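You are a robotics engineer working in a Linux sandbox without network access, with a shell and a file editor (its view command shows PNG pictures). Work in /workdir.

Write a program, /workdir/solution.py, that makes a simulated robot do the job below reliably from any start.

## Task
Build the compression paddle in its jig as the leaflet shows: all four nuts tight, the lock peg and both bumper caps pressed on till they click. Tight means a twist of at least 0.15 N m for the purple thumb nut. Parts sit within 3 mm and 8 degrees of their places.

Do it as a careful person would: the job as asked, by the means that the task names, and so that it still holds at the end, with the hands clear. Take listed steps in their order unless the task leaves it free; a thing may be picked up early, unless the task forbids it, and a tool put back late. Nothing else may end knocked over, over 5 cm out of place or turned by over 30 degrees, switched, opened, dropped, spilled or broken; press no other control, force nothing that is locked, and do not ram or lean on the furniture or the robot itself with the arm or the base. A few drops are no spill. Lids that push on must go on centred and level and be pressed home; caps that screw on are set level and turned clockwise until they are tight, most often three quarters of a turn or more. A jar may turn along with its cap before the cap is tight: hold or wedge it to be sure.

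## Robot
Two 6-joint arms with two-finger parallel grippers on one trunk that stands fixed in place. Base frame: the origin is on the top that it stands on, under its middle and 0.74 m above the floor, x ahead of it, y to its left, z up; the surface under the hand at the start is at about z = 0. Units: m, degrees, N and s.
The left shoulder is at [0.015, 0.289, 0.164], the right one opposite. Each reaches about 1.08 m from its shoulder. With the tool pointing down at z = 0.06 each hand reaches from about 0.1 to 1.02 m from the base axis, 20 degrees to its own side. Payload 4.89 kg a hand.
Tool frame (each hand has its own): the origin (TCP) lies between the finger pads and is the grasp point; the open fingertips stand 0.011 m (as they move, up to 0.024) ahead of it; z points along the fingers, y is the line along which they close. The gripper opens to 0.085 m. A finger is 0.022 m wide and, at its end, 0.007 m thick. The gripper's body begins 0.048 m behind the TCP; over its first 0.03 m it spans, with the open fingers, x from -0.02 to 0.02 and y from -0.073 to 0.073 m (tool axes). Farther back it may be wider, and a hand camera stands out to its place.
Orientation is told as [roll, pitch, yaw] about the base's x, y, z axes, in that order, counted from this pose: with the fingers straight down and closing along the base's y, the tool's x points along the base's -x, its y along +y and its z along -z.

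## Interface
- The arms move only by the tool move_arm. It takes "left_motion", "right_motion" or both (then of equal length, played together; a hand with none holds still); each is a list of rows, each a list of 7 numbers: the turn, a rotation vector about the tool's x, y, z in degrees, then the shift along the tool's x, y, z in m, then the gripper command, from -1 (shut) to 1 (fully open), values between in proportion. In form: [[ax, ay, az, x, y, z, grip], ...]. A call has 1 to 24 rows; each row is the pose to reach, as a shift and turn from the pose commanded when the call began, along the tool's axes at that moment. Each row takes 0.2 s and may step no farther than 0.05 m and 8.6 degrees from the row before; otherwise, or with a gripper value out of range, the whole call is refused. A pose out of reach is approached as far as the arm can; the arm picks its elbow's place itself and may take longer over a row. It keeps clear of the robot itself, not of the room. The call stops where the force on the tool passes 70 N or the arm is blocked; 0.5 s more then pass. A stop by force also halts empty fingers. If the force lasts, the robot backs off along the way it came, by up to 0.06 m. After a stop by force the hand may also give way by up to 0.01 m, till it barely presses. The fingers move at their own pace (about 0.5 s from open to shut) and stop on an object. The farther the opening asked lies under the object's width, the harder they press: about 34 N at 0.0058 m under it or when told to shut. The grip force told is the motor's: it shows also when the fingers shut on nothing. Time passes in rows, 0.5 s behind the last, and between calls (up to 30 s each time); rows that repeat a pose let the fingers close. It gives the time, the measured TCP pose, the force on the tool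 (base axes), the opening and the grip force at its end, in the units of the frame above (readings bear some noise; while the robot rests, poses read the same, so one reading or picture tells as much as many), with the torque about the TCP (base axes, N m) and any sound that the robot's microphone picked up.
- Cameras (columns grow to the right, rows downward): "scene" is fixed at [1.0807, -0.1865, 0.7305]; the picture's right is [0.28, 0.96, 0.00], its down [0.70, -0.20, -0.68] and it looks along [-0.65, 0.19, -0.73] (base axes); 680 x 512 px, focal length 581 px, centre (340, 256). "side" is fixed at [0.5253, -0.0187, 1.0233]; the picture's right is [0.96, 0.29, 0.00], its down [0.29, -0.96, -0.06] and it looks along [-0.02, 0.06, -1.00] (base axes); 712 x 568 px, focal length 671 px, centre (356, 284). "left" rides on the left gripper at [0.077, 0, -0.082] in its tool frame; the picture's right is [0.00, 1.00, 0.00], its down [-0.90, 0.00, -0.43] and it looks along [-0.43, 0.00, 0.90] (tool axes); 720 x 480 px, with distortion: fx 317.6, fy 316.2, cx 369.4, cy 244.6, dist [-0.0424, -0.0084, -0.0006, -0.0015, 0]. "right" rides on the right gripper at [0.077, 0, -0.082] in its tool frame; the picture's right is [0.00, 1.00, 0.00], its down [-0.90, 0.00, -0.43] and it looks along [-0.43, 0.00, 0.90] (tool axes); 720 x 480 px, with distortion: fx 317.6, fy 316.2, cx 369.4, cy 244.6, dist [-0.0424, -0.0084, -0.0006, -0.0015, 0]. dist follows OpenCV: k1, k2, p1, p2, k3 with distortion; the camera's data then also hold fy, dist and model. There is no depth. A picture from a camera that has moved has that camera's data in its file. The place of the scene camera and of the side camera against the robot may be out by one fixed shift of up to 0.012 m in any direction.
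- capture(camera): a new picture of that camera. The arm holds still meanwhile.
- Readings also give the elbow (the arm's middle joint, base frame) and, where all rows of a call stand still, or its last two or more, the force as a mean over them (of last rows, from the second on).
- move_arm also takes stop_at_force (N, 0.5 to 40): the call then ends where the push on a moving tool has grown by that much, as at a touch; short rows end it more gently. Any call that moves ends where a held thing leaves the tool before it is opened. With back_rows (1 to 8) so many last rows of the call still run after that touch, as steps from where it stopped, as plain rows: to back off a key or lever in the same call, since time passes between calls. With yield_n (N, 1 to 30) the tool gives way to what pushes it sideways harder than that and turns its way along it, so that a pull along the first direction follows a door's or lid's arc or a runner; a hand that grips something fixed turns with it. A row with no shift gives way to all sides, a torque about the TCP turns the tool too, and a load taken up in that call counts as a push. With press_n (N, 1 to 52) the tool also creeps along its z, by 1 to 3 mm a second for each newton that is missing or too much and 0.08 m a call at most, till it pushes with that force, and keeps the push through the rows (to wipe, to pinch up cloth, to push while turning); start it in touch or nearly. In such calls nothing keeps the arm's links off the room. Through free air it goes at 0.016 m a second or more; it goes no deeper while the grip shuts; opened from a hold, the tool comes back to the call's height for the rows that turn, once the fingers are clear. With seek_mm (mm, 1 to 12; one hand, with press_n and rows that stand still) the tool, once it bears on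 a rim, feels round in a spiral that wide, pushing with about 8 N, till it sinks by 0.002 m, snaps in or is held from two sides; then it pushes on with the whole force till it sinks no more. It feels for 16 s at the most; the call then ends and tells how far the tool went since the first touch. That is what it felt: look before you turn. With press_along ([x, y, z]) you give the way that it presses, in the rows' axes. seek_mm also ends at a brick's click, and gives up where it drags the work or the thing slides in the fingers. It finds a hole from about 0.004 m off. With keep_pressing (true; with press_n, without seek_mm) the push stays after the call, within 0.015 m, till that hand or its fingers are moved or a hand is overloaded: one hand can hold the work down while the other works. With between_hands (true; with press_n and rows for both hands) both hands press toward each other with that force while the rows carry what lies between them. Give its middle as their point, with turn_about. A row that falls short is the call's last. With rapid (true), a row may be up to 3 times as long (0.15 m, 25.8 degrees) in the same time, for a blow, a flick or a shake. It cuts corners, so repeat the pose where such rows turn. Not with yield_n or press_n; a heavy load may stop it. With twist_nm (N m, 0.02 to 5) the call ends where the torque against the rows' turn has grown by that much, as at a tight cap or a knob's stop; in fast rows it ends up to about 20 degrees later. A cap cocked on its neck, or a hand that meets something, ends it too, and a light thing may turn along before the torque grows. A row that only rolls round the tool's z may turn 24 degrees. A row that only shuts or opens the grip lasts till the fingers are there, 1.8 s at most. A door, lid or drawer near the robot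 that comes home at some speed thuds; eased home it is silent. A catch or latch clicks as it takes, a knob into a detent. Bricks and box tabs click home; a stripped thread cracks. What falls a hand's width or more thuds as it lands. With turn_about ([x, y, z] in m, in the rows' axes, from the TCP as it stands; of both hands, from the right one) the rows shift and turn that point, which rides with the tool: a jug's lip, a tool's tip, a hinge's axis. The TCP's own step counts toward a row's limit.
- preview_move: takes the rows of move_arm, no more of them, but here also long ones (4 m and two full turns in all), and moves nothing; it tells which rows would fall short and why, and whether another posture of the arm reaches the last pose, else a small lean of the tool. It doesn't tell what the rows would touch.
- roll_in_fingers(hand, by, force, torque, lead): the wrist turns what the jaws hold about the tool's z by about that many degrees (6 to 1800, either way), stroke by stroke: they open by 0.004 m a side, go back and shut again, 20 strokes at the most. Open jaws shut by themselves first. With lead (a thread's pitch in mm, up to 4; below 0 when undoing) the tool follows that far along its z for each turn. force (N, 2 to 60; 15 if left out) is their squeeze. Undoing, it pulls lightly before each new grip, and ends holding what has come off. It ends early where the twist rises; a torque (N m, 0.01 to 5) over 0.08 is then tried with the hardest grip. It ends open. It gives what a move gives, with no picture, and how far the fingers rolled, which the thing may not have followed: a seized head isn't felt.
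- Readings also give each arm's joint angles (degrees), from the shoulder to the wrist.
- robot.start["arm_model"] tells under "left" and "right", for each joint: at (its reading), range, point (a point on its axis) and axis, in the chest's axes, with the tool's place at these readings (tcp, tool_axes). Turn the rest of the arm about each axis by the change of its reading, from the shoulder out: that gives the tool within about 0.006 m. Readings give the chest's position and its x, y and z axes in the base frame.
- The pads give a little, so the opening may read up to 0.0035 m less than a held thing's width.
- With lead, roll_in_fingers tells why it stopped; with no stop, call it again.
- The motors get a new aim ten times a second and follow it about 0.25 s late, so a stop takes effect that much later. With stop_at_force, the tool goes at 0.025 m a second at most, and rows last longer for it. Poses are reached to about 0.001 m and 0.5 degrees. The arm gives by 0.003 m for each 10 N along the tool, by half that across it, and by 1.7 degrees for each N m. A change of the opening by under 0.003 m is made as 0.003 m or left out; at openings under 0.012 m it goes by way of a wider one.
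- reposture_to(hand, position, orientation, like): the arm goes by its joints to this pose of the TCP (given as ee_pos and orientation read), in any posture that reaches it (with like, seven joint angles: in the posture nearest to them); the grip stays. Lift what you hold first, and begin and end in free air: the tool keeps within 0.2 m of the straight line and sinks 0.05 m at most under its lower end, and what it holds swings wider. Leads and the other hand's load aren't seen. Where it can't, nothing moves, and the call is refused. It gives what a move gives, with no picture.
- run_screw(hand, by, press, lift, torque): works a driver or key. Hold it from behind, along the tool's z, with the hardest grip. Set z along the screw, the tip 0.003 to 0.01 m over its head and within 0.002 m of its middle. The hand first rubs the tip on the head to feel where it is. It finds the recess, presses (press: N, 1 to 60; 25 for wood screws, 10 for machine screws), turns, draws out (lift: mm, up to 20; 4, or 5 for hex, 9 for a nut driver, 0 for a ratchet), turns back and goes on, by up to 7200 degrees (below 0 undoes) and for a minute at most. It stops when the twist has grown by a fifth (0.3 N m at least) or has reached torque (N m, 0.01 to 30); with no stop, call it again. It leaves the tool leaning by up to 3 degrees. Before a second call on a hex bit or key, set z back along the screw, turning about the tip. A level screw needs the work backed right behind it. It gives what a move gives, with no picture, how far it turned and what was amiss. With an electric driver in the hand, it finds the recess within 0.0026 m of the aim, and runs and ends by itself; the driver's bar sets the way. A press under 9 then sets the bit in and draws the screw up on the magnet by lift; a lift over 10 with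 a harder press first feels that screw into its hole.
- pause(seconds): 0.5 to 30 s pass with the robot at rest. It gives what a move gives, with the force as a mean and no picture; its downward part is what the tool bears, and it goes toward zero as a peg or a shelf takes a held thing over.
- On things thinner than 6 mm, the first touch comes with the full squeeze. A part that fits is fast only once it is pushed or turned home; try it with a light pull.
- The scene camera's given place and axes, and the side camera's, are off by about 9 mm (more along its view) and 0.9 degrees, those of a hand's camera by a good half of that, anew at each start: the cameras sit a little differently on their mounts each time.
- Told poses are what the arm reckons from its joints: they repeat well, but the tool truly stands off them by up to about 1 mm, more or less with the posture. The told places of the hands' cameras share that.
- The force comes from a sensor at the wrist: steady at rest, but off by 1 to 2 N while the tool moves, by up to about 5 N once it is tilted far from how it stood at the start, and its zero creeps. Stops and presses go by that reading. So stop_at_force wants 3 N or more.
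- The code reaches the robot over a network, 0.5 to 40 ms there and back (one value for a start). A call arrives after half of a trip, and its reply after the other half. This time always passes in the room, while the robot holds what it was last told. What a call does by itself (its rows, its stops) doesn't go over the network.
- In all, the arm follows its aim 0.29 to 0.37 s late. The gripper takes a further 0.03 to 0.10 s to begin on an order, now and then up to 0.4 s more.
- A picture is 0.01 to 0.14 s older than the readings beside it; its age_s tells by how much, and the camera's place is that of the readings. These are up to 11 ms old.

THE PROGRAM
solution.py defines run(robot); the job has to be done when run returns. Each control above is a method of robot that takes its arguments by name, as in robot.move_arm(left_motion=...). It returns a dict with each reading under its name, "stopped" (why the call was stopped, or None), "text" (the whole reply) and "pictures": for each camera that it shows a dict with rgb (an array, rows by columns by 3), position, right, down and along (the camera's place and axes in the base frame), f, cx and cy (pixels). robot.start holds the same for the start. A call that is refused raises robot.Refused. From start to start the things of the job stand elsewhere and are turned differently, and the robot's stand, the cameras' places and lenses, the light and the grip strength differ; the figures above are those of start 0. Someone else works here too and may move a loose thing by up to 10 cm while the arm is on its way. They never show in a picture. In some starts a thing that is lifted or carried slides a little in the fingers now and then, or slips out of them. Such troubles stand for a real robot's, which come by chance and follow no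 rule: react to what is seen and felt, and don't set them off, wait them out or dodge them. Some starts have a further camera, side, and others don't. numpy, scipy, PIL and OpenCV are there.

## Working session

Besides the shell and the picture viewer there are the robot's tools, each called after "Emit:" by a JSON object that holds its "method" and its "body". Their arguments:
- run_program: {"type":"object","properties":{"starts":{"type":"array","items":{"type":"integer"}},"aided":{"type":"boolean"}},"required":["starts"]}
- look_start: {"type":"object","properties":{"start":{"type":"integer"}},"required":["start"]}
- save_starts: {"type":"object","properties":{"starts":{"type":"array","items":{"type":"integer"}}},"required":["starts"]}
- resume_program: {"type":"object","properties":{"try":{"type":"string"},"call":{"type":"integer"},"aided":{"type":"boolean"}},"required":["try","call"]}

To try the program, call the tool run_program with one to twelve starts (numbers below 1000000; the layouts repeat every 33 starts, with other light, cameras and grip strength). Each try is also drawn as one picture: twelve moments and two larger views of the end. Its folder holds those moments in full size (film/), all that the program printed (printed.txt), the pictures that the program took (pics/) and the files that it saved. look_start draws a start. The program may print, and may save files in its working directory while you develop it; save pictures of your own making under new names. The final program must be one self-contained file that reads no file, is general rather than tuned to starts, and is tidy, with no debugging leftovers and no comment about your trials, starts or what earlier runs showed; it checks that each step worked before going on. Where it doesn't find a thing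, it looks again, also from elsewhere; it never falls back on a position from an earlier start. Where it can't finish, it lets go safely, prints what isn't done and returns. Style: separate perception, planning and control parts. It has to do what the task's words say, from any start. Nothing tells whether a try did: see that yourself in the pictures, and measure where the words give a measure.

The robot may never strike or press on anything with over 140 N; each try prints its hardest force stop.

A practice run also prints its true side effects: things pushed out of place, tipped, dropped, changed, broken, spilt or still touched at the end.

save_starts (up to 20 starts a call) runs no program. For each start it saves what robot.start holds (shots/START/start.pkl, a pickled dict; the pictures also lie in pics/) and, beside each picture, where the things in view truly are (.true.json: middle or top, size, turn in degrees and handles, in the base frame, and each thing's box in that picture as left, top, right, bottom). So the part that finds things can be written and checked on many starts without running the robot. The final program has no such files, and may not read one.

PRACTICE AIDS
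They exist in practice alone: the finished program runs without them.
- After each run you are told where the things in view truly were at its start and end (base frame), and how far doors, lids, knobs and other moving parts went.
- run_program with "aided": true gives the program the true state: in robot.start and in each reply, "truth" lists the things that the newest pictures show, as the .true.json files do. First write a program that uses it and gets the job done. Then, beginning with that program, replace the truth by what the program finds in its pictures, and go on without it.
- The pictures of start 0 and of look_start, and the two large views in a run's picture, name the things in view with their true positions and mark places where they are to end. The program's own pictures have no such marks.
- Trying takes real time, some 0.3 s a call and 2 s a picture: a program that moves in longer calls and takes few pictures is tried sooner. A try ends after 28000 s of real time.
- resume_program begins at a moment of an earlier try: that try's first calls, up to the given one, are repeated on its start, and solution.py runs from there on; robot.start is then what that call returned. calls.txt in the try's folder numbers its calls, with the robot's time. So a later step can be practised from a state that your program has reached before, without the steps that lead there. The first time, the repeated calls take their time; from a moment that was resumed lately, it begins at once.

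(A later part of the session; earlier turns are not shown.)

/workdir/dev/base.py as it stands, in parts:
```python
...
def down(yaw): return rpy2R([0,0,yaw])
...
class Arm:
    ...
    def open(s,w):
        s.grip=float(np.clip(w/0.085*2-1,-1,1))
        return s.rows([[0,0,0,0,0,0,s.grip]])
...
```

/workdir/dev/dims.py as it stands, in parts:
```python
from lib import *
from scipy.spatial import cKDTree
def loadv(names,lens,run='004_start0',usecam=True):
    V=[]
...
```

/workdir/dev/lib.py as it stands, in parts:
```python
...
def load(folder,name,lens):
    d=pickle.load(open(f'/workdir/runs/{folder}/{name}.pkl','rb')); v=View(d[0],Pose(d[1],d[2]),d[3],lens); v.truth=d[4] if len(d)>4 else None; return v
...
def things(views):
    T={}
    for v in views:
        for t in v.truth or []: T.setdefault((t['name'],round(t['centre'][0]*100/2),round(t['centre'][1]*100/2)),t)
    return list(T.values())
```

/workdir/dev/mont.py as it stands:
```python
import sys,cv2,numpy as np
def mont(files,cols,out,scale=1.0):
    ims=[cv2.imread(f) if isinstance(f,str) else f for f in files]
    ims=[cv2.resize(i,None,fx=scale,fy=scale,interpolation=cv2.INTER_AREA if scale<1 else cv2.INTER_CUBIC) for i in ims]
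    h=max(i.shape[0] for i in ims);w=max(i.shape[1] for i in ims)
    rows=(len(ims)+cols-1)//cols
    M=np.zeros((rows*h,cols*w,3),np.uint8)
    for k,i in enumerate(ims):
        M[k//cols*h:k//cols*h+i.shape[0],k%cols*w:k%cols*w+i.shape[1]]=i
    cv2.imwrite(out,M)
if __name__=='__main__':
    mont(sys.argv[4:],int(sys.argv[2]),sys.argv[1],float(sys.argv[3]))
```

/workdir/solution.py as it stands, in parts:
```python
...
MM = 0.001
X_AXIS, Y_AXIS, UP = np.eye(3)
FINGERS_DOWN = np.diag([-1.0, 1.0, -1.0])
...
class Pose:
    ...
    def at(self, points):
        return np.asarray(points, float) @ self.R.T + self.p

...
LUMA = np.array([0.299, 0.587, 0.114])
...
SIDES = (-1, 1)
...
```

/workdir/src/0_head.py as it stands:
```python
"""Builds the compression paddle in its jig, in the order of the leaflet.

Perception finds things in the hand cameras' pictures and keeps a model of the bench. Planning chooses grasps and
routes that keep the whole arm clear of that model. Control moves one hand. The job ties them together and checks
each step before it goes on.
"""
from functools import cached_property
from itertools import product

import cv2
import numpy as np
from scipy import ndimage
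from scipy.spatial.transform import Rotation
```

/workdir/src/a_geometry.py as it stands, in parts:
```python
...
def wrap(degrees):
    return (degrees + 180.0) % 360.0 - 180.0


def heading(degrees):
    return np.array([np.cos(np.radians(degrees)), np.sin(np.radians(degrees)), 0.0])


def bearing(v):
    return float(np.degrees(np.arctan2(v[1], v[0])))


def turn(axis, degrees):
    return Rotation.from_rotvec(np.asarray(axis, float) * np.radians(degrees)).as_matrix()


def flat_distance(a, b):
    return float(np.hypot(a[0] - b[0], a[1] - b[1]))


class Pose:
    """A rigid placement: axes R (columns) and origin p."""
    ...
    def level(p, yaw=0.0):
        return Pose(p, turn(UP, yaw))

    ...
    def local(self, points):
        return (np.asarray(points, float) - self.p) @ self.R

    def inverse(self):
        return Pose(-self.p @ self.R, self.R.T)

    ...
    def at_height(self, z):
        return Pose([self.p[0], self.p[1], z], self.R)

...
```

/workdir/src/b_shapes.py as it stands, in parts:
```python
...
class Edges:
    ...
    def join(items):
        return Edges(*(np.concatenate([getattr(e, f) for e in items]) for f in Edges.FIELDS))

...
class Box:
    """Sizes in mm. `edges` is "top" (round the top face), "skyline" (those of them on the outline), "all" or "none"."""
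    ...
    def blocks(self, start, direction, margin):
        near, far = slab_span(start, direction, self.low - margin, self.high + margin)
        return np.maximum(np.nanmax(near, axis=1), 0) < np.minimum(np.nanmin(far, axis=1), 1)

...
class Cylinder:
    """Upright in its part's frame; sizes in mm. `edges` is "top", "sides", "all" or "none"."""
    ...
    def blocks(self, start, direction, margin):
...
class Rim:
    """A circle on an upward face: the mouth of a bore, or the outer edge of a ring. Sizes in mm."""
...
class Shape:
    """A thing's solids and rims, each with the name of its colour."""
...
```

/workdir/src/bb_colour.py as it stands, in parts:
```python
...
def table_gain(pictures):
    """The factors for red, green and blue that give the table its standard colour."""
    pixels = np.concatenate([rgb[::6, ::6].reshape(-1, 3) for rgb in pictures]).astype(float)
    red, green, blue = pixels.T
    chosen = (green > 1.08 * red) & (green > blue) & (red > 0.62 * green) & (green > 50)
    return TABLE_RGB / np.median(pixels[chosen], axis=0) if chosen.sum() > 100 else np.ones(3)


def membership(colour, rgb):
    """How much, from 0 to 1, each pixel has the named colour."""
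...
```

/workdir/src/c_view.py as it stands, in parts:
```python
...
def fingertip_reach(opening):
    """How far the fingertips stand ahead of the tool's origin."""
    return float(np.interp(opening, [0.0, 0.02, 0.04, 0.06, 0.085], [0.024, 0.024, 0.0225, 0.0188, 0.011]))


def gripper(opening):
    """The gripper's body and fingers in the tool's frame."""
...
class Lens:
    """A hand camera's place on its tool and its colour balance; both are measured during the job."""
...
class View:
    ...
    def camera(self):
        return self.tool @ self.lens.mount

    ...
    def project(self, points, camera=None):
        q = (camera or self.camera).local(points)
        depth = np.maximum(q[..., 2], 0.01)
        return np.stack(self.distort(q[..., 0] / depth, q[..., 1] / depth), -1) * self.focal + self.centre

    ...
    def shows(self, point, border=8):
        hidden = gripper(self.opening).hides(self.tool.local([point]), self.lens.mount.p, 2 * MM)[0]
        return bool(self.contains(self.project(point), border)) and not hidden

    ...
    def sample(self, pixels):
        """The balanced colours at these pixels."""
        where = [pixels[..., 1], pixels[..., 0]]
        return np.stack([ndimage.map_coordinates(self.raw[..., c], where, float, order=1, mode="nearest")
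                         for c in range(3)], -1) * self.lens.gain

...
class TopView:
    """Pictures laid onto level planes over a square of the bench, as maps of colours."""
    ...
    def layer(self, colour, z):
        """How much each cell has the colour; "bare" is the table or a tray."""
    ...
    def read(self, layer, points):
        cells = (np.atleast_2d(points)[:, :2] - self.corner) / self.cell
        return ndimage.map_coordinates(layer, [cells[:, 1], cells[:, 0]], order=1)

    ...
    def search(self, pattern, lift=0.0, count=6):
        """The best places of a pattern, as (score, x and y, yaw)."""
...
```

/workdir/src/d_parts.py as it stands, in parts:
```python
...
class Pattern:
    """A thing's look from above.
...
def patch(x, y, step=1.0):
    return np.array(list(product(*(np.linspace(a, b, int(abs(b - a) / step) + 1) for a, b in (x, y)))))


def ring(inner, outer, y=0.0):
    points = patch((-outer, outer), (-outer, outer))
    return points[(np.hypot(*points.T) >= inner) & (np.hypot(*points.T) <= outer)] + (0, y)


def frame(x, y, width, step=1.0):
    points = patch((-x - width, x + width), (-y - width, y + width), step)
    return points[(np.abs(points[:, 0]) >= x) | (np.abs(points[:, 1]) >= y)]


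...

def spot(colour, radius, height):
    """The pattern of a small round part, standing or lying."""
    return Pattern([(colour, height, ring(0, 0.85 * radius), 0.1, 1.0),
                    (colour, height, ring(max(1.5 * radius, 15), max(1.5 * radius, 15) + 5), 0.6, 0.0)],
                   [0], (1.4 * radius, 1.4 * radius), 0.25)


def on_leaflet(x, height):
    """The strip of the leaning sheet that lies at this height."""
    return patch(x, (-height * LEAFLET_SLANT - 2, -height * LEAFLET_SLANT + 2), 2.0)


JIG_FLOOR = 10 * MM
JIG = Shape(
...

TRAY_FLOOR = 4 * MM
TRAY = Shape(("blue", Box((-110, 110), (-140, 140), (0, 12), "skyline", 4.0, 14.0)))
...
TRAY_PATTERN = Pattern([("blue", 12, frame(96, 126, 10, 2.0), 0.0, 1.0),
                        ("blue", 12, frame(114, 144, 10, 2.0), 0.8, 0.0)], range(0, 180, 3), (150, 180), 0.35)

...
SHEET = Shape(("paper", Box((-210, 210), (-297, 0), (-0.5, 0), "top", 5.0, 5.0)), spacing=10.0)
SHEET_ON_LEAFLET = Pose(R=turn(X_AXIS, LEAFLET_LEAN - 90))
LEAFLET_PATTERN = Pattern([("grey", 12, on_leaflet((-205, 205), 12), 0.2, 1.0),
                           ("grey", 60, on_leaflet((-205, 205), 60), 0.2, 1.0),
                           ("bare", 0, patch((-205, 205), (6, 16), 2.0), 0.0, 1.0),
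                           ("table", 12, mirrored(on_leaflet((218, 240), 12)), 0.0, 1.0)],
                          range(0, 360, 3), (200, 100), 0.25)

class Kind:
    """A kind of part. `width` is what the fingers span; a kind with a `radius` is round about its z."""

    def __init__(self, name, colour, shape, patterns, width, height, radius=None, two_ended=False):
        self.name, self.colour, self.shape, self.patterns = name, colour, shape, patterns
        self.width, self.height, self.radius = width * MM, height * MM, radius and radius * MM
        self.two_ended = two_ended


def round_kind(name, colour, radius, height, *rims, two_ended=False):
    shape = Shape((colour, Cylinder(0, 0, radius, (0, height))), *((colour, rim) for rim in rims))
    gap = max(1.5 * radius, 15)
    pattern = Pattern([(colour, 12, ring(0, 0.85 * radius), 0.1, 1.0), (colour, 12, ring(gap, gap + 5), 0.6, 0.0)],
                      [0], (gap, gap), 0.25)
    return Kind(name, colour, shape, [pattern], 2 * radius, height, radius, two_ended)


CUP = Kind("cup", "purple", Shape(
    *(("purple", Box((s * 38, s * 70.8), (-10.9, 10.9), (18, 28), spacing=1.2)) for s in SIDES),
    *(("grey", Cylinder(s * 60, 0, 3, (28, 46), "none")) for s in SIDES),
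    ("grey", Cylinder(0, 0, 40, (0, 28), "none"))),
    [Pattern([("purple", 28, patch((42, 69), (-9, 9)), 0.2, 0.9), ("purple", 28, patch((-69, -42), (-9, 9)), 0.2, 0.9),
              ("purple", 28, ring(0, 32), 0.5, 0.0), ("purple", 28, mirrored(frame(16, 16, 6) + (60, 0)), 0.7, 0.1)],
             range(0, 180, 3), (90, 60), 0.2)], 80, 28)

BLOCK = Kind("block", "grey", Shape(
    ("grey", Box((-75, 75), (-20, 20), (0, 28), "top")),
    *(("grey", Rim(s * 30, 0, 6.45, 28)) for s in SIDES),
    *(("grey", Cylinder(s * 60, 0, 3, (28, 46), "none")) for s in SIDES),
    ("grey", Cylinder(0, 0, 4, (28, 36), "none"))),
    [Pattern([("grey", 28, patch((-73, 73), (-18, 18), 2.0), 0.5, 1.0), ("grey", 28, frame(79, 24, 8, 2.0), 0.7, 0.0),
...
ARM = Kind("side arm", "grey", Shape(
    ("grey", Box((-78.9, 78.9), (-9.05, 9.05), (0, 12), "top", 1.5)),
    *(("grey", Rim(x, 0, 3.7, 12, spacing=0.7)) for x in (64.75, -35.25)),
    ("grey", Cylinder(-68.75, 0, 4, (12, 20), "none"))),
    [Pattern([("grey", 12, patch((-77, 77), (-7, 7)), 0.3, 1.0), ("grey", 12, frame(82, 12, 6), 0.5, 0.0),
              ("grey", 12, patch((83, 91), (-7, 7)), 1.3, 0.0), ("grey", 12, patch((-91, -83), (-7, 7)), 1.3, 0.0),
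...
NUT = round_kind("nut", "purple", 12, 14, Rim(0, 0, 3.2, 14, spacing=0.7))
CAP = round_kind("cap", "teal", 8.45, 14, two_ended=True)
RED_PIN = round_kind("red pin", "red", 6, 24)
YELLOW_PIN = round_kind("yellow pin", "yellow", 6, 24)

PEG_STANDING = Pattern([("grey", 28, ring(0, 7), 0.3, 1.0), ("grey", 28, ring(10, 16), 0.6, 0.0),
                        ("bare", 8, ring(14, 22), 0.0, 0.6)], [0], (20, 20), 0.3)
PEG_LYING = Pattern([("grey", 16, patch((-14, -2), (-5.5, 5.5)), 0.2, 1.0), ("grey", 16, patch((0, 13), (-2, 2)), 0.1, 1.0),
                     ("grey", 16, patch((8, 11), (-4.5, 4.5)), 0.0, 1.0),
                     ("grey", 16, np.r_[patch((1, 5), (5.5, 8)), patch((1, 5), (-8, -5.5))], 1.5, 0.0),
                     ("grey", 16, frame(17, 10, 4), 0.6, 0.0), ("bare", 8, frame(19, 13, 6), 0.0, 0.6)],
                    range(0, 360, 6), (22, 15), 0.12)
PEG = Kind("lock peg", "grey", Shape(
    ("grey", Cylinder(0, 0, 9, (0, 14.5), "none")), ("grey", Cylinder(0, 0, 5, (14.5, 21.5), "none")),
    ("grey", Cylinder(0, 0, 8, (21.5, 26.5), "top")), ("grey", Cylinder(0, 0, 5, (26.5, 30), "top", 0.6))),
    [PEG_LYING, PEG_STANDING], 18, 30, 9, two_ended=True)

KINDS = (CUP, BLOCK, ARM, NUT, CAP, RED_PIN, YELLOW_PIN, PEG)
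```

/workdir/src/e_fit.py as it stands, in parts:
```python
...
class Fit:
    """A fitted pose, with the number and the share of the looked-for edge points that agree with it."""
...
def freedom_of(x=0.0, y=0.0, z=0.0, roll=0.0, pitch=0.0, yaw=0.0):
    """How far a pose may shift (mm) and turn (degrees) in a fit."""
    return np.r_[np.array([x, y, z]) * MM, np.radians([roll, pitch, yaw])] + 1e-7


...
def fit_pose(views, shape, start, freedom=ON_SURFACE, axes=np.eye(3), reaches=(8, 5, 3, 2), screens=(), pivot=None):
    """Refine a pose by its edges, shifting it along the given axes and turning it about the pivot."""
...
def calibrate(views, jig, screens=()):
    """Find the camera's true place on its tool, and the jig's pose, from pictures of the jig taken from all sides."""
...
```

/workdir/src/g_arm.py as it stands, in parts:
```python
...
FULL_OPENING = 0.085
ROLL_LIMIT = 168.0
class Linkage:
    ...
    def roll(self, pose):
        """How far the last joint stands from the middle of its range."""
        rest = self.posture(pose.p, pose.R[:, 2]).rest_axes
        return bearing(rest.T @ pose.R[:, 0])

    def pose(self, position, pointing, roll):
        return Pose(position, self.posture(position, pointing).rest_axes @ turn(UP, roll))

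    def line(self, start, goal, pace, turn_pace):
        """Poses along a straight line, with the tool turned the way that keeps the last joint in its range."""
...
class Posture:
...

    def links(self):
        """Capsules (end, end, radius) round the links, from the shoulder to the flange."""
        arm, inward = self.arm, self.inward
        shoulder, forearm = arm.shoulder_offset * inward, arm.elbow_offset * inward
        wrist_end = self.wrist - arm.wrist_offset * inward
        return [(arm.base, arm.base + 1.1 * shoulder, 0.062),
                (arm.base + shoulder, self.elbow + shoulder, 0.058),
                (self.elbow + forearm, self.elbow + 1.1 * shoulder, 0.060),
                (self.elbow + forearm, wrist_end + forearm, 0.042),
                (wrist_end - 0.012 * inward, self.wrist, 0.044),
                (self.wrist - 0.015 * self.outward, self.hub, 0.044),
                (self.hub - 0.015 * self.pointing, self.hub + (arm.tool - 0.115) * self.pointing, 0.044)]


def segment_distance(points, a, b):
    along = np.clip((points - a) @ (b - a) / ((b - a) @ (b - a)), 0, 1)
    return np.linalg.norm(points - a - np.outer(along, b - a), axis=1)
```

```bash
cd /workdir/src; python3 - <<'E'
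import re
s=open('d_parts.py').read()
a=s.index('def spot('); b=s.index('def on_leaflet')
s=s[:a]+s[b:]
a=s.index('JIG_FLOOR = 10'); b=s.index('TRAY_FLOOR')
s=s[:a]+s[b:]
a=s.index('class Kind:')
s=s[:a]+'''class Kind:
    """A kind of thing. `width` is what the fingers span; a kind with a `radius` is round about its z."""

    def __init__(self, name, colour, shape, patterns, width, height, radius=None, two_ended=False):
        self.name, self.colour, self.shape, self.patterns = name, colour, shape, patterns
        self.width, self.height, self.radius = width * MM, height * MM, radius and radius * MM
        self.two_ended = two_ended


def round_kind(name, colour, radius, height, *rims, two_ended=False):
    shape = Shape((colour, Cylinder(0, 0, radius, (0, height))), *((colour, rim) for rim in rims))
    gap = max(1.5 * radius, 15)
    pattern = Pattern([(colour, 12, ring(0, 0.85 * radius), 0.1, 1.0), (colour, 12, ring(gap, gap + 5), 0.6, 0.0)],
                      [0], (gap, gap), 0.25)
    return Kind(name, colour, shape, [pattern], 2 * radius, height, radius, two_ended)


JIG_FLOOR = 9 * MM
JIG = Kind("jig", "dark", Shape(
    ("dark", Box((-95, 95), (-93, 93), (0, 8.75), "skyline", 3.0, 5.0)),
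    ("orange", Rim(0, -43, 44.7, 17, bore=False, spacing=3.0)),
    ("orange", Cylinder(0, -43, 44.7, (9, 17), "none")),
    *(("orange", Box((s * 51, s * 69), y, (9, 35), "none")) for s in SIDES for y in ((-61, -55), (-31, -25))),
    *(("orange", Box((s * 50, s * 82), (30, 84), (9, 19.5), "none")) for s in SIDES), spacing=6.0),
    [Pattern([("dark", 9, patch((-85, 85), (-83, 83), 4.0), 0.2, 0.9), ("bare", 9, frame(105, 103, 8, 4.0), 0.0, 1.0),
              ("orange", 17, ring(36, 49, -43), 0.0, 0.4)], range(0, 360, 4), (90, 90), 0.2)], 186, 9)

'''+s[s.index('CUP = Kind'):]
s=s.replace('''PEG_STANDING = Pattern([("grey", 28, ring(0, 7), 0.3, 1.0), ("grey", 28, ring(10, 16), 0.6, 0.0),
                        ("bare", 8, ring(14, 22), 0.0, 0.6)], [0], (20, 20), 0.3)''','''PEG_STANDING = Pattern([("grey", 30, ring(0, 4), 0.3, 1.0), ("grey", 30, ring(14, 19), 0.6, 0.0),
                        ("bare", 8, ring(18, 26), 0.0, 0.7)], [0], (20, 20), 0.4)''')
s=s.replace("range(0, 360, 6), (22, 15), 0.12)","range(0, 360, 6), (22, 15), 0.3)")
s=s.replace('''("grey", Cylinder(0, 0, 8, (21.5, 26.5), "top"))''','''("grey", Cylinder(0, 0, 8, (21.5, 26.5), "none"))''')
s=s.replace("(150, 180), 0.35)","(150, 180), 0.35)")
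s=s.replace("KINDS = (CUP, BLOCK, ARM, NUT, CAP, RED_PIN, YELLOW_PIN, PEG)","PARTS = {CUP: 1, BLOCK: 1, ARM: 2, NUT: 4, CAP: 2, RED_PIN: 1, YELLOW_PIN: 1, PEG: 1}")
open('d_parts.py','w').write(s)
s=open('e_fit.py').read()
s=s.replace("JIG, ","JIG.shape, ")
open('e_fit.py','w').write(s)
E
cat > f_bench.py <<'E'


# ---------------------------------------------------------------------------
# Perception: finding the things, and the model of the bench
# ---------------------------------------------------------------------------
LEAST_SHARE = 0.5


class Part:
    """One thing where it was last seen; `quality` tells, from 0 to 1, how well it was recognised."""

    def __init__(self, kind, pose, quality=1.0):
        self.kind, self.pose, self.quality = kind, pose, quality

    @property
    def centre(self):
        return self.pose.at([0, 0, self.kind.height / 2])

    @property
    def bottom(self):
        return self.pose.at(self.kind.shape.corners)[:, 2].min()

    @property
    def upright(self):
        return self.pose.tilt < 30

    @property
    def lying(self):
        return 30 <= self.pose.tilt < 150

    @property
    def screen(self):
        return self.kind.shape, self.pose

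    def covers(self, xy, colour):
        """Whether a piece of this colour lies over the spot."""
        start = self.pose.local([[xy[0], xy[1], -0.01]])
        return any(piece.blocks(start, UP[None] @ self.pose.R, 4 * MM)[0] for name, piece in self.kind.shape.pieces
                   if name == colour and not isinstance(piece, Rim))


def resting(kind, xy, floor, yaw, tilt=0):
    """The pose of a part with its middle over xy: upright, on its side with its top toward `yaw`, or upside down."""
    axes = turn(UP, yaw) @ turn(Y_AXIS, tilt)
    middle = np.array([xy[0], xy[1], floor + (kind.radius if tilt == 90 else kind.height / 2)])
    return Pose(middle - axes[:, 2] * kind.height / 2, axes)


def best_views(views, point, count):
    """The pictures that show the point best."""
    def rank(view):
        sight = view.camera.p - point
        return (sight @ sight) ** 2 / max(sight[2], 1e-3)
    shown = [view for view in views if view.shows(point)]
    return sorted(shown, key=rank)[:count]


def poses_by_outline(view, kind, xy, floor):
    """The standing and the lying pose of a round, coloured part whose outlines agree best with the picture."""
    middle = np.r_[xy, floor + kind.height / 2]
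    size = int(0.03 * view.focal[0] / np.linalg.norm(view.camera.p - middle))
    corner = np.round(view.project(middle)) - size
    pixels = np.stack(np.meshgrid(*[np.arange(0, 2 * size, 0.5)] * 2), -1) + corner
    seen = membership(kind.colour, view.sample(pixels))
    labels, count = ndimage.label(ndimage.binary_fill_holes(seen > 0.5))
    if not count:
        return [resting(kind, xy, floor, 0)]
    blob = labels == 1 + np.argmin([np.linalg.norm(np.subtract(c, 2 * size))
                                    for c in ndimage.center_of_mass(labels > 0, labels, range(1, count + 1))])
    sight, eye = view.ray(pixels[blob].mean(0)), view.camera.p

    def placed(yaw, tilt):
        height = Part(kind, resting(kind, xy, floor, yaw, tilt)).centre[2]
        return resting(kind, eye + sight * (height - eye[2]) / sight[2], floor, yaw, tilt)

    def overlap(pose):
        outline = np.round((view.project(pose.at(kind.shape.corners)) - corner) * 32).astype(np.int32)
        model = cv2.fillConvexPoly(np.zeros(blob.shape, np.uint8), cv2.convexHull(outline), 1, cv2.LINE_8, 4) > 0
        return (model & blob).sum() / (model | blob).sum()

    return [placed(0, 0), max((placed(yaw, 90) for yaw in range(0, 180, 10)), key=overlap)]


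def shows_bore(view, kind, pose):
    """Whether the top of a standing part is dark in its middle, as where its bore faces up."""
    inner, outer = ((view.sample(view.project(pose.at(np.c_[points * MM, [kind.height] * len(points)]))) @ LUMA).mean()
                    for points in (ring(0, 2), ring(5, 6.5)))
    return inner < 0.6 * outer


def settle(views, kind, pattern, xy, yaw, floor, screens):
    """Turn the find of a pattern into a fitted pose."""
    views = best_views(views, np.r_[xy, floor + kind.height], 2)
    if not views:
        return Fit(resting(kind, xy, floor, yaw), 0, 1)
    if pattern is PEG_LYING:
        return Fit(resting(kind, xy, floor, yaw, 90), 1, 1)
    if kind.radius and kind is not PEG:
        starts = poses_by_outline(views[0], kind, xy, floor)
    else:
        starts = [resting(kind, xy, floor, yaw + flip) for flip in ((0, 180) if kind is ARM else (0,))]
    reaches = (4, 3, 2) if kind.radius else (8, 5, 3, 2)
    fit = max((fit_pose(views, kind.shape, start, reaches=reaches, screens=screens, pivot=Part(kind, start).centre)
               for start in starts), key=lambda f: f.share)
    if kind is CAP and fit.pose.tilt < 30 and shows_bore(views[0], kind, fit.pose):
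        fit.pose = resting(kind, fit.pose.p, floor, 0, 180)
    return fit


def sharpen(part, views, screens):
    """Fit a loose part to close pictures from different sides; these also tell its height."""
    fit = fit_pose(views, part.kind.shape, part.pose, freedom_of(5, 5, 1.5, yaw=5), reaches=(3, 2, 2), screens=screens,
                   pivot=part.centre)
    if fit.share > LEAST_SHARE and (part.upright or part.kind is not PEG):
        part.pose = fit.pose


def fit_in_hand(view, kind, pose):
    """Fit a held part, whose pose in the tool's frame was `pose`; it can slide and swing between the pads."""
    fit = fit_pose([view], kind.shape, view.tool @ pose, freedom_of(x=3, y=0.3, z=3, pitch=3), view.tool.R,
                   (12, 6, 3, 2), pivot=view.tool.at([0, 0, fingertip_reach(view.opening) - 5 * MM]))
    fit.pose = view.tool.inverse() @ fit.pose
    return fit


class Bench:
    """What is known of the table and the things on it. `built` holds the jig and the parts in it, by name."""

    def __init__(self):
        self.leaflet = self.table = None
        self.trays, self.loose, self.built = [], [], {}
        self.clutter = np.zeros((0, 3))

    @property
    def jig(self):
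        return self.built[JIG.name].pose

    @property
    def parts(self):
        return self.loose + list(self.built.values())

    @property
    def screens(self):
        return [(SHEET, self.leaflet @ SHEET_ON_LEAFLET)] if self.leaflet else []

    def screens_round(self, part):
        """The things that may hide this part."""
        near = [other for other in self.parts if other is not part and flat_distance(other.centre, part.centre) < 0.2]
        return self.screens + [other.screen for other in near]

    def wanted(self, kind):
        return PARTS[kind] - sum(part.kind is kind for part in self.built.values())

    def on_table(self, xy, margin=0.0):
        return cv2.pointPolygonTest(self.table, (float(xy[0]), float(xy[1])), True) > margin

    def over_jig(self, xy, margin=0.0):
        return bool(np.all(np.abs(self.jig.local([xy[0], xy[1], 0])[:2]) < np.array([0.095, 0.093]) + margin))

    def floor(self, xy):
        if self.over_jig(xy):
            return JIG_FLOOR
        inside = any(np.all(np.abs(tray.local([xy[0], xy[1], 0])[:2]) < (0.108, 0.138)) for tray in self.trays)
        return TRAY_FLOOR if inside else 0.0

    def find_jig(self, views, centre, half):
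        for _, xy, yaw in TopView(views, centre, half, 4 * MM).search(JIG.patterns[0], count=1):
            self.built[JIG.name] = Part(JIG, Pose.level((*xy, 0), yaw))

    def find_leaflet(self, views, centre, half):
        for _, xy, yaw in TopView(views, centre, half, 4 * MM).search(LEAFLET_PATTERN, count=1):
            fit = fit_pose(views, SHEET, Pose.level((*xy, 0), yaw) @ SHEET_ON_LEAFLET, reaches=(10, 6, 4, 3))
            self.leaflet = fit.pose @ SHEET_ON_LEAFLET.inverse()

    def find_furnishings(self, views, centre, half):
        """Find the table's outline, the trays, and any large pink heap."""
        top = TopView(views, centre, half, 4 * MM, self.screens)
        bare = ndimage.binary_opening(top.layer("bare", 0.0) > 0.7, iterations=5)
        labels, _ = ndimage.label(ndimage.binary_dilation(bare, iterations=6))
        largest = labels == 1 + np.argmax(np.bincount(labels.ravel())[1:])
        self.table = cv2.convexHull(top.xy[bare & largest].astype(np.float32))
        self.trays = [fit_pose(views, TRAY, Pose.level((*xy, 0), yaw), screens=self.screens).pose
                      for _, xy, yaw in top.search(TRAY_PATTERN, count=2)]
        heaps = [(z, ndimage.binary_opening(top.layer("purple", z) > 0.7, iterations=6)) for z in (0.03, 0.06, 0.09)]
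        self.clutter = np.concatenate([np.insert(top.xy[::3, ::3][heap[::3, ::3]], 2, z, 1) for z, heap in heaps])

    def update(self, views, centre, half):
        """Bring the loose parts up to date round the centre; returns those that were seen."""
        top = TopView(views, centre, half, 1.5 * MM if half < 0.2 else 2 * MM, self.screens)
        self.loose = [old for old in self.loose if not self.vacated(top, old)]
        seen = []
        for kind in filter(self.wanted, PARTS):
            fresh = self.detect(views, top, kind)
            self.loose = fresh + [old for old in self.loose if old.kind is not kind or all(
                flat_distance(old.centre, part.centre) > 0.8 * kind.width for part in fresh)]
            seen += fresh
        return seen

    def detect(self, views, top, kind):
        others = list(self.built.values()) + [part for part in self.loose if part.kind.width > 1.5 * kind.width
                                              or part.kind is ARM and kind is PEG]
        found = []
        for pattern in kind.patterns:
            for score, xy, yaw in top.search(pattern, 2 * MM, 10):
                taken = any(other.covers(xy, kind.colour) for other in others + found)
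                if taken or not self.lies_in_the_open(top, kind, xy):
                    continue
                fit = settle(views, kind, pattern, xy, yaw, self.floor(xy), self.screens)
                if fit.share > LEAST_SHARE:
                    found.append(Part(kind, fit.pose, score * fit.share))
        return found

    def lies_in_the_open(self, top, kind, xy):
        """A part lies on the table, in front of the leaflet; a small one has bare ground round it, or the jig."""
        x, y, _ = self.leaflet.local([xy[0], xy[1], 0])
        if not self.on_table(xy, -0.01) or np.hypot(*xy) < 0.065 or abs(x) < 0.215 and y < 0.003:
            return False
        if not kind.radius or self.over_jig(xy, 0.02):
            return True
        return top.read(top.layer("bare", 2 * MM), xy + ring(20, 28) * MM).mean() > 0.3

    def vacated(self, top, part):
        middle = part.centre[:2] + ring(0, 4) * MM
        if part.kind is CUP:
            middle = np.concatenate([middle + s * 0.05 * part.pose.R[:2, 0] for s in SIDES])
        return top.read(top.layer("bare", round(part.centre[2] + 0.004, 2)), middle).mean() > 0.85

    def refit(self, name, views, screens=()):
        """Bring the pose of the jig, or of a part in it, up to date."""
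        part = self.built[name]
        fit = fit_pose(views, part.kind.shape, part.pose, freedom_of(x=1, y=1, yaw=0.7), reaches=(4, 3, 2),
                       screens=self.screens_round(part) + list(screens))
        if fit.share > LEAST_SHARE and fit.agreeing > 30:
            part.pose = fit.pose
        return fit
E
cd ../dev; cat > t_detect.py <<'E'
from lib import *
import time,os
NAME={'cup':'spot cup','block':'block','side arm':'side arm','nut':'nut','cap':'cap','red pin':'red','yellow pin':'yellow','lock peg':'peg','jig':'jig'}
def judge(p,T):
    l=[t for t in T if NAME[p.kind.name] in t['name']]
    if not l: return 99,'?'
    t=min(l,key=lambda t:flat_distance(t['centre'],p.centre)); d=flat_distance(t['centre'],p.centre)*1000
    if p.kind.radius: ang=wrap(bearing(p.pose.R[:,2])-t['yaw']) if p.pose.tilt>20 else 0
    else: ang=wrap(p.pose.yaw-t['yaw']-(90 if p.kind is ARM else 0)); ang=ang if p.kind is ARM else wrap(2*ang)/2
    bad=d>2.5 or abs(p.pose.tilt-t['tilt'])>20 or (abs(ang)>3 and not p.kind.radius)
    return d,'%s%s %.2f'%('**' if bad else '',p.kind.name[:4],p.quality)+(' d%.1f a%d t%d at %s'%(d,round(ang),round(p.pose.tilt),p.centre[:2]) if bad else '')
def build(f):
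    L=Lens(); V=[load(f,f'survey{k}',L) for k in range(1,6)]; C=[load(f,f'calib{k}',L) for k in range(7)]; L.gain=table_gain([v.raw for v in V]); T=things(V+C)
    B=Bench(); t0=time.time(); B.find_jig(V,(0.4,-0.03),0.4); B.built['jig'].pose=calibrate(V+C,B.jig).pose; B.find_leaflet(V,(0.4,-0.03),0.48)
    B.find_furnishings(V,(0.35,-0.03),0.52); t1=time.time(); B.update(V,(0.42,-0.03),0.44)
    return B,L,V,T,(t1-t0,time.time()-t1)
if __name__=='__main__':
  for f in sys.argv[1:]:
    B,L,V,T,tt=build(f); print(f,np.array(tt))
    lf=[t for t in T if 'leaf' in t['name']][0]; print(' leaf',(B.leaflet.at([0,-.0965,0])-lf['centre'])[:2]*1000,wrap(B.leaflet.yaw-lf['yaw']+180).__round__(1),'trays',[(min(flat_distance(t['centre'],p.p) for t in T if 'tray' in t['name'])*1000).__round__(1) for p in B.trays],'clutter',len(B.clutter),B.clutter.max(0) if len(B.clutter) else '')
    print('  ',len(B.loose),' | '.join(judge(p,T)[1] for p in B.loose))
    for k in range(4):
        if not os.path.exists(f'/workdir/runs/{f}/near{k}.pkl'): continue
        v=load(f,f'near{k}',L); t0=time.time(); seen=B.update([v],v.tool.p,0.13); print('   near%d %.1fs %d'%(k,time.time()-t0,len(B.loose)),' | '.join(judge(p,T)[1] for p in seen))
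E
python3 t_detect.py 011_start1 011_start5 011_start13 011_start18
```

```text
011_start1 [ 3.29 12.34]
 leaf [-2.71 -3.19] -0.1 trays [0.7, 1.9] clutter 93 [-0.05  0.22  0.09]
   13 lock 0.68 | yell 0.75 | red  0.60 | cap 0.88 | cap 0.79 | nut 0.89 | nut 0.86 | nut 0.83 | nut 0.80 | side 0.93 | side 0.93 | bloc 0.72 | cup 0.32
   near0 2.1s 13 nut 0.78 | lock 0.81
   near1 2.2s 14 cup 0.48 | nut 0.79 | nut 0.87 | lock 0.81 | **lock 0.34 d20.4 a0 t0 at [0.08 0.13]
   near2 2.1s 14 bloc 0.89 | side 0.94
   near3 2.3s 16 side 0.94 | side 0.71 | cap 0.70 | cap 0.93 | red  0.60 | **lock 0.42 d534.8 a0 t0 at [ 0.52 -0.13] | **lock 0.29 d650.3 a0 t0 at [ 0.57 -0.27]
011_start5 [ 3.07 12.2 ]
 leaf [-2.43 -1.58] 0.5 trays [2.3, 0.3] clutter 12 [-0.11  0.22  0.09]
   13 lock 0.68 | yell 0.72 | red  0.60 | cap 0.89 | cap 0.79 | nut 0.88 | nut 0.76 | nut 0.80 | nut 0.78 | side 0.94 | side 0.93 | bloc 0.68 | cup 0.26
   near0 2.2s 13 nut 0.74 | nut 0.71 | nut 0.92 | nut 0.31 | lock 0.87
   near1 2.2s 13 cup 0.44 | nut 0.81 | nut 0.85
   near2 2.1s 14 bloc 0.90 | side 0.95 | **lock 0.38 d455.8 a108 t90 at [ 0.36 -0.18]
   near3 2.2s 14 nut 0.72 | cap 0.97 | red  0.81
011_start13 [ 2.93 11.72]
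 leaf [-2.81 -1.97] 0.3 trays [0.5, 1.6] clutter 74 [-0.06  0.22  0.09]
   13 lock 0.47 | yell 0.73 | red  0.64 | cap 0.90 | cap 0.74 | nut 0.85 | nut 0.80 | nut 0.81 | nut 0.68 | side 0.93 | side 0.93 | bloc 0.69 | cup 0.38
   near0 2.1s 13 cup 0.32 | nut 0.83 | lock 0.69
   near1 2.2s 14 cup 0.52 | nut 0.82 | nut 0.82 | lock 0.60 | **lock 0.33 d241.8 a124 t90 at [ 0.24 -0.04]
   near2 2.2s 15 bloc 0.91 | side 0.94 | **lock 0.33 d429.4 a106 t90 at [ 0.37 -0.18]
   near3 2.3s 15 cap 0.96 | red  0.81
011_start18 [ 3.19 11.71]
 leaf [-1.12 -0.16] -0.2 trays [0.8, 3.8] clutter 112 [-0.04  0.22  0.09]
   13 lock 0.61 | yell 0.65 | red  0.62 | cap 0.89 | cap 0.79 | nut 0.91 | nut 0.74 | nut 0.73 | nut 0.58 | side 0.94 | side 0.93 | **bloc 0.79 d2.7 a0 t0 at [ 0.51 -0.25] | cup 0.39
   near0 2.2s 13 nut 0.72 | nut 0.83 | nut 0.35 | lock 0.68
   near1 2.2s 13 cup 0.49 | nut 0.58 | nut 0.37 | lock 0.69
   near2 2.1s 13 bloc 0.87 | side 0.95
   near3 2.2s 15 side 0.89 | cap 0.81 | cap 0.95 | red  0.78 | **lock 0.35 d425.5 a-55 t90 at [ 0.54 -0.02] | **lock 0.37 d612.1 a0 t0 at [ 0.64 -0.19]
```

```bash
cd /workdir/src; python3 - <<'E'
s=open('f_bench.py').read()
s=s.replace('''            seen += fresh
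        return seen
''','''            seen += fresh
        doubles = sorted((part for part in self.loose if part.kind is PEG), key=lambda part: -part.quality)[1:]
        self.loose = [part for part in self.loose if part not in doubles]
        return [part for part in seen if part not in doubles]
''')
open('f_bench.py','w').write(s)
s=open('0_head.py').read()
s=s.replace("from functools import cached_property","from functools import cached_property, lru_cache").replace("from scipy.spatial.transform","from scipy.spatial import cKDTree\nfrom scipy.spatial.transform")
open('0_head.py','w').write(s)
s=open('g_arm.py').read()
s=s[:s.index("\n\ndef segment_distance")]
s=s.replace('''    def links(self):''','''    def allows(self, roll):
        joints = np.array(self.joints(roll))[[0, 1, 4, 5]]
        low, high = self.arm.ranges[[0, 1, 4, 5]].T
        return self.reachable and abs(roll) <= ROLL_LIMIT and bool(np.all((joints > low + 4) & (joints < high - 4)))

    def links(self):''')
s=s.replace('''        return [(arm.base, arm.base + 1.1 * shoulder, 0.062),''','''        return [(arm.base * (1, 1, 0), arm.base + 0.02 * UP, 0.070),
                (arm.base, arm.base + 1.1 * shoulder, 0.062),''').replace("from the shoulder to the flange","from the foot to the flange")
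open('g_arm.py','w').write(s)
E
cat > gg_room.py <<'E'


TRUNK = Shape(("grey", Cylinder(0, 0, 56, (0, 70))), ("dark", Box((-140, 72), (-36, 36), (60, 112))),
              ("dark", Cylinder(-10, 0, 30, (112, 600))), spacing=10.0)
HAND_CAMERA = Box((35, 105), (-25, 25), (-125, -65))
AMPLE_GAP, TRAVEL_GAP, LEAST_GAP = 20 * MM, 8 * MM, 1.2 * MM


def beads(links):
    """Balls (x, y, z, radius) that fill the capsules."""
    return np.array([(*point, radius + 2 * MM) for a, b, radius in links
                     for point in np.linspace(a, b, int(np.linalg.norm(b - a) / 0.025) + 2)])


def padded(points, radius):
    return np.c_[points, np.full(len(points), radius)]


@lru_cache(None)
def hand_boxes(opening):
    boxes = gripper(opening).solids + [HAND_CAMERA]
    return np.array([box.low for box in boxes]), np.array([box.high for box in boxes])


def box_gap(balls, pose, lows, highs):
    """The least distance between the balls and boxes that stand in the pose's frame."""
    points, reach = pose.local(balls[:, :3]), balls[:, 3:] + AMPLE_GAP
    near = np.all((points > lows.min(0) - reach) & (points < highs.max(0) + reach), 1)
    if not near.any():
        return AMPLE_GAP
    outside = np.maximum(np.maximum(lows[:, None] - points[near], points[near] - highs[:, None]), 0)
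    return float((np.sqrt((outside ** 2).sum(-1).min(0)) - balls[near, 3]).min())


class Room:
    """The space that one arm may use: all but the things on the bench, the trunk and the other arm."""

    def __init__(self, arm, bench, other_links, but=None):
        self.arm, self.bench = arm, bench
        low = [part.pose.at(part.kind.shape.skin) for part in bench.parts if part is not but]
        low += [tray.at(TRAY_RIM.skin) for tray in bench.trays]
        groups = [padded(np.concatenate([np.zeros((0, 3))] + low), 0.0), padded(TRUNK.skin, 4 * MM),
                  padded(bench.clutter, 20 * MM), padded(beads(other_links)[:, :3], 0.08)]
        groups += [padded(pose.at(shape.skin), 7 * MM) for shape, pose in bench.screens]
        self.balls = np.concatenate(groups)
        self.trees = [(cKDTree(group[:, :3]), group[0, 3]) for group in groups if len(group)]

    def gap(self, tool, opening, load=None):
        """How much room is left round the arm and its load, up to AMPLE_GAP; below zero if the pose is impossible."""
        posture = self.arm.posture(tool.p, tool.R[:, 2])
        if not posture.allows(bearing(posture.rest_axes.T @ tool.R[:, 0])):
            return -1.0
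        links = posture.links()
        moving, own = beads(links[2:]), beads(links[:5]) + (0, 0, 0, 12 * MM)
        gaps = [(tree.query(moving[:, :3], distance_upper_bound=radius + 0.09)[0] - moving[:, 3]).min() - radius - 4 * MM
                for tree, radius in self.trees]
        gaps += [(moving[:, 2] - moving[:, 3]).min() - 10 * MM, tool.at(HAND_CAMERA.corners())[:, 2].min() - 8 * MM]
        balls = np.concatenate([self.balls, own])
        gaps.append(box_gap(balls, tool, *hand_boxes(round(opening, 3))))
        if load:
            corners = load.kind.shape.corners
            gaps.append(box_gap(balls, tool @ load.pose, corners.min(0)[None], corners.max(0)[None]))
        return min(AMPLE_GAP, *gaps)

    def route(self, start, goal, opening, load=None):
        """The poses to pass on the lowest clear way to the goal, or None."""
        ends = [(pose.p, max(self.gap(pose, opening, load), 0.0) - 1 * MM) for pose in (start, goal)]

        def clear(vias):
            for a, b in zip([start] + vias, vias):
                for pose in self.arm.line(a, b, 0.015, 8.0):
                    wanted = min(TRAVEL_GAP, *(gap + 0.15 * np.linalg.norm(pose.p - p) for p, gap in ends))
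                    if self.gap(pose, opening, load) < wanted:
                        return False
            return True

        if clear([goal]):
            return [goal]
        hub = self.arm.pose(self.bench.jig.p, -UP, (self.arm.roll(start) + self.arm.roll(goal)) / 2)
        for rise in (0.0, 0.015, 0.03, 0.05, 0.08, 0.12, 0.17, 0.24):
            height = min(start.p[2], goal.p[2]) + rise
            up, over = (pose.at_height(max(pose.p[2], height)) for pose in (start, goal))
            for vias in ([up, over], [up, hub.at_height(height), over], [hub.at_height(height)]):
                if clear(vias + [goal]):
                    return vias + [goal]
        return None

    def viewpoint(self, point, now, distance, across=None):
        """A pose from which the camera sees the point, if possible from another side than it does from `across`."""
        def cost(pose, tilt):
            same_side = across is not None and pose.R[:2, 0] @ across.R[:2, 0] > 0.35
            ahead = self.arm.roll(across) if across is not None else self.arm.roll(pose)
            turning = abs(self.arm.roll(pose) - self.arm.roll(now)) + abs(self.arm.roll(pose) - ahead)
            return 6 * abs(tilt) + 400 * same_side + turning

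        options = []
        for tilt, yaw in product((0, -25, 25, 45), YAWS):
            axes = leaning(yaw, tilt)
            pose = Pose(point - axes[:, 2] * distance, axes)
            options.append((cost(pose, tilt), pose))
        for _, pose in sorted(options, key=lambda option: option[0]):
            if self.gap(pose, LOOKING_OPENING) >= TRAVEL_GAP:
                return pose
        return None

    def free_spots(self, near, radius):
        """Level spots with this much room, within easy reach, the nearest first."""
        grid = patch(*((c - 0.36, c + 0.36) for c in self.bench.jig.p[:2]), 0.012)
        reach = np.linalg.norm(grid - self.arm.base[:2], axis=1)
        room = cKDTree(self.balls[self.balls[:, 2] < 0.2, :2]).query(grid)[0]
        cost = np.linalg.norm(grid - near[:2], axis=1) - 3 * np.minimum(room, radius + 0.025)
        cost[(room < radius) | (reach < 0.3) | (reach > 0.8)] = np.inf
        while np.isfinite(cost.min()):
            spot = grid[cost.argmin()]
            if self.bench.on_table(spot, radius + 0.03):
                cost[np.linalg.norm(grid - spot, axis=1) < 0.035] = np.inf
                yield spot
            else:
                cost[cost.argmin()] = np.inf


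# ---------------------------------------------------------------------------
# Planning: grasps and transfers
# ---------------------------------------------------------------------------
YAWS = range(0, 360, 15)
FINGER_HALF_WIDTH = 11.0
HOVER = 0.06
LOOKING_OPENING = 0.06
GOOD_GAP = 5 * MM
HOLDS = {  # for an upright part, as {choice: cost}: fingertips over its foot (mm), shift (mm), turn (degrees)
    CUP: ({14: 0, 20: 2}, {0: 0}, {0: 0, 15: 0.2, -15: 0.2, 30: 0.4, -30: 0.4, 45: 0.8, -45: 0.8}),
    BLOCK: ({10: 0, 16: 2}, {0: 0, 12: 3, -12: 3}, {0: 0}),
    ARM: ({2.5: 0, 9: 8}, {0: 0, 18: 3, -18: 3}, {0: 0}),
    NUT: ({3: 0, 9.5: 4}, {0: 0, 4: 2, -4: 2}, None),
    CAP: ({3: 0, 9.5: 4}, {0: 0, 5: 2, -5: 2}, None),
    PEG: ({5: 0, 9.5: 1}, {0: 0, 5: 2, -5: 2}, None),
    RED_PIN: ({14: 0}, {0: 0, 6: 2, -6: 2}, None),
    YELLOW_PIN: ({14: 0}, {0: 0, 6: 2, -6: 2}, None),
}
TILTS = {0: 0, -15: 3, 15: 3, -30: 4, 30: 4, 45: 6, 55: 8}


def leaning(yaw, tilt):
    """The tool's axes, leaning about the line along which it closes; a positive tilt lifts the camera's side."""
    return turn(UP, yaw) @ turn(Y_AXIS, tilt) @ FINGERS_DOWN


class Grasp:
    """A way to take a part where it is.

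    The closed fingertips end `height` over its underside and `shift` beside its middle (mm). A part that is to be
    turned over by `tip` degrees turns about the line along which the fingers close.
    """

    def __init__(self, part, yaw, tilt, height, shift, width, slack, cost, tip=0):
        lean = FINGER_HALF_WIDTH * np.sin(np.radians(tilt))
        tips = np.r_[part.centre[:2], part.bottom] + (heading(yaw) * (shift - lean) + UP * (height + abs(lean))) * MM
        axes = leaning(yaw, tilt)
        self.tool = Pose(tips - axes[:, 2] * fingertip_reach(width), axes)
        self.width, self.opening = width, min(width + slack * MM, FULL_OPENING)
        self.cost, self.tip = cost * MM, tip
        self.plain = tilt == 0 and shift == 0 and height == next(iter(HOLDS[part.kind][0])) or not part.kind.radius


def slacks(kind):
    """By how much the fingers open wider than the part, as {mm: cost}."""
    return {5: 0} if kind is CUP else {14: 0, 7: 2}


def carrying_grasps(part):
    """Grasps that leave the part's attitude as it is."""
    kind = part.kind
    heights, shifts, turns = HOLDS[kind]
    if part.lying:
        top = bearing(part.pose.R[:, 2])
        heights, shifts = {2: 0, 9.5: 4} if kind.radius > 8 * MM else {2: 0}, {0: 0, 4: 1, -4: 1}
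        spans = [(top + yaw, kind.height if yaw % 180 else kind.width, yaw % 180 / 45) for yaw in range(0, 360, 90)]
    elif kind.radius:
        spans = [(yaw, kind.width, 0) for yaw in YAWS]
    else:
        spans = [(part.pose.yaw + yaw + flip, kind.width, cost) for yaw, cost in turns.items() for flip in (0, 180)]
    return [(spans_cost + TILTS[tilt] + heights[height] + shifts[shift] + slacks(kind)[slack],
             yaw, tilt, height, shift, width, slack)
            for (yaw, width, spans_cost), tilt, height, shift, slack in product(spans, TILTS, heights, shifts, slacks(kind))]
E
echo
```

```text
(no output)
```

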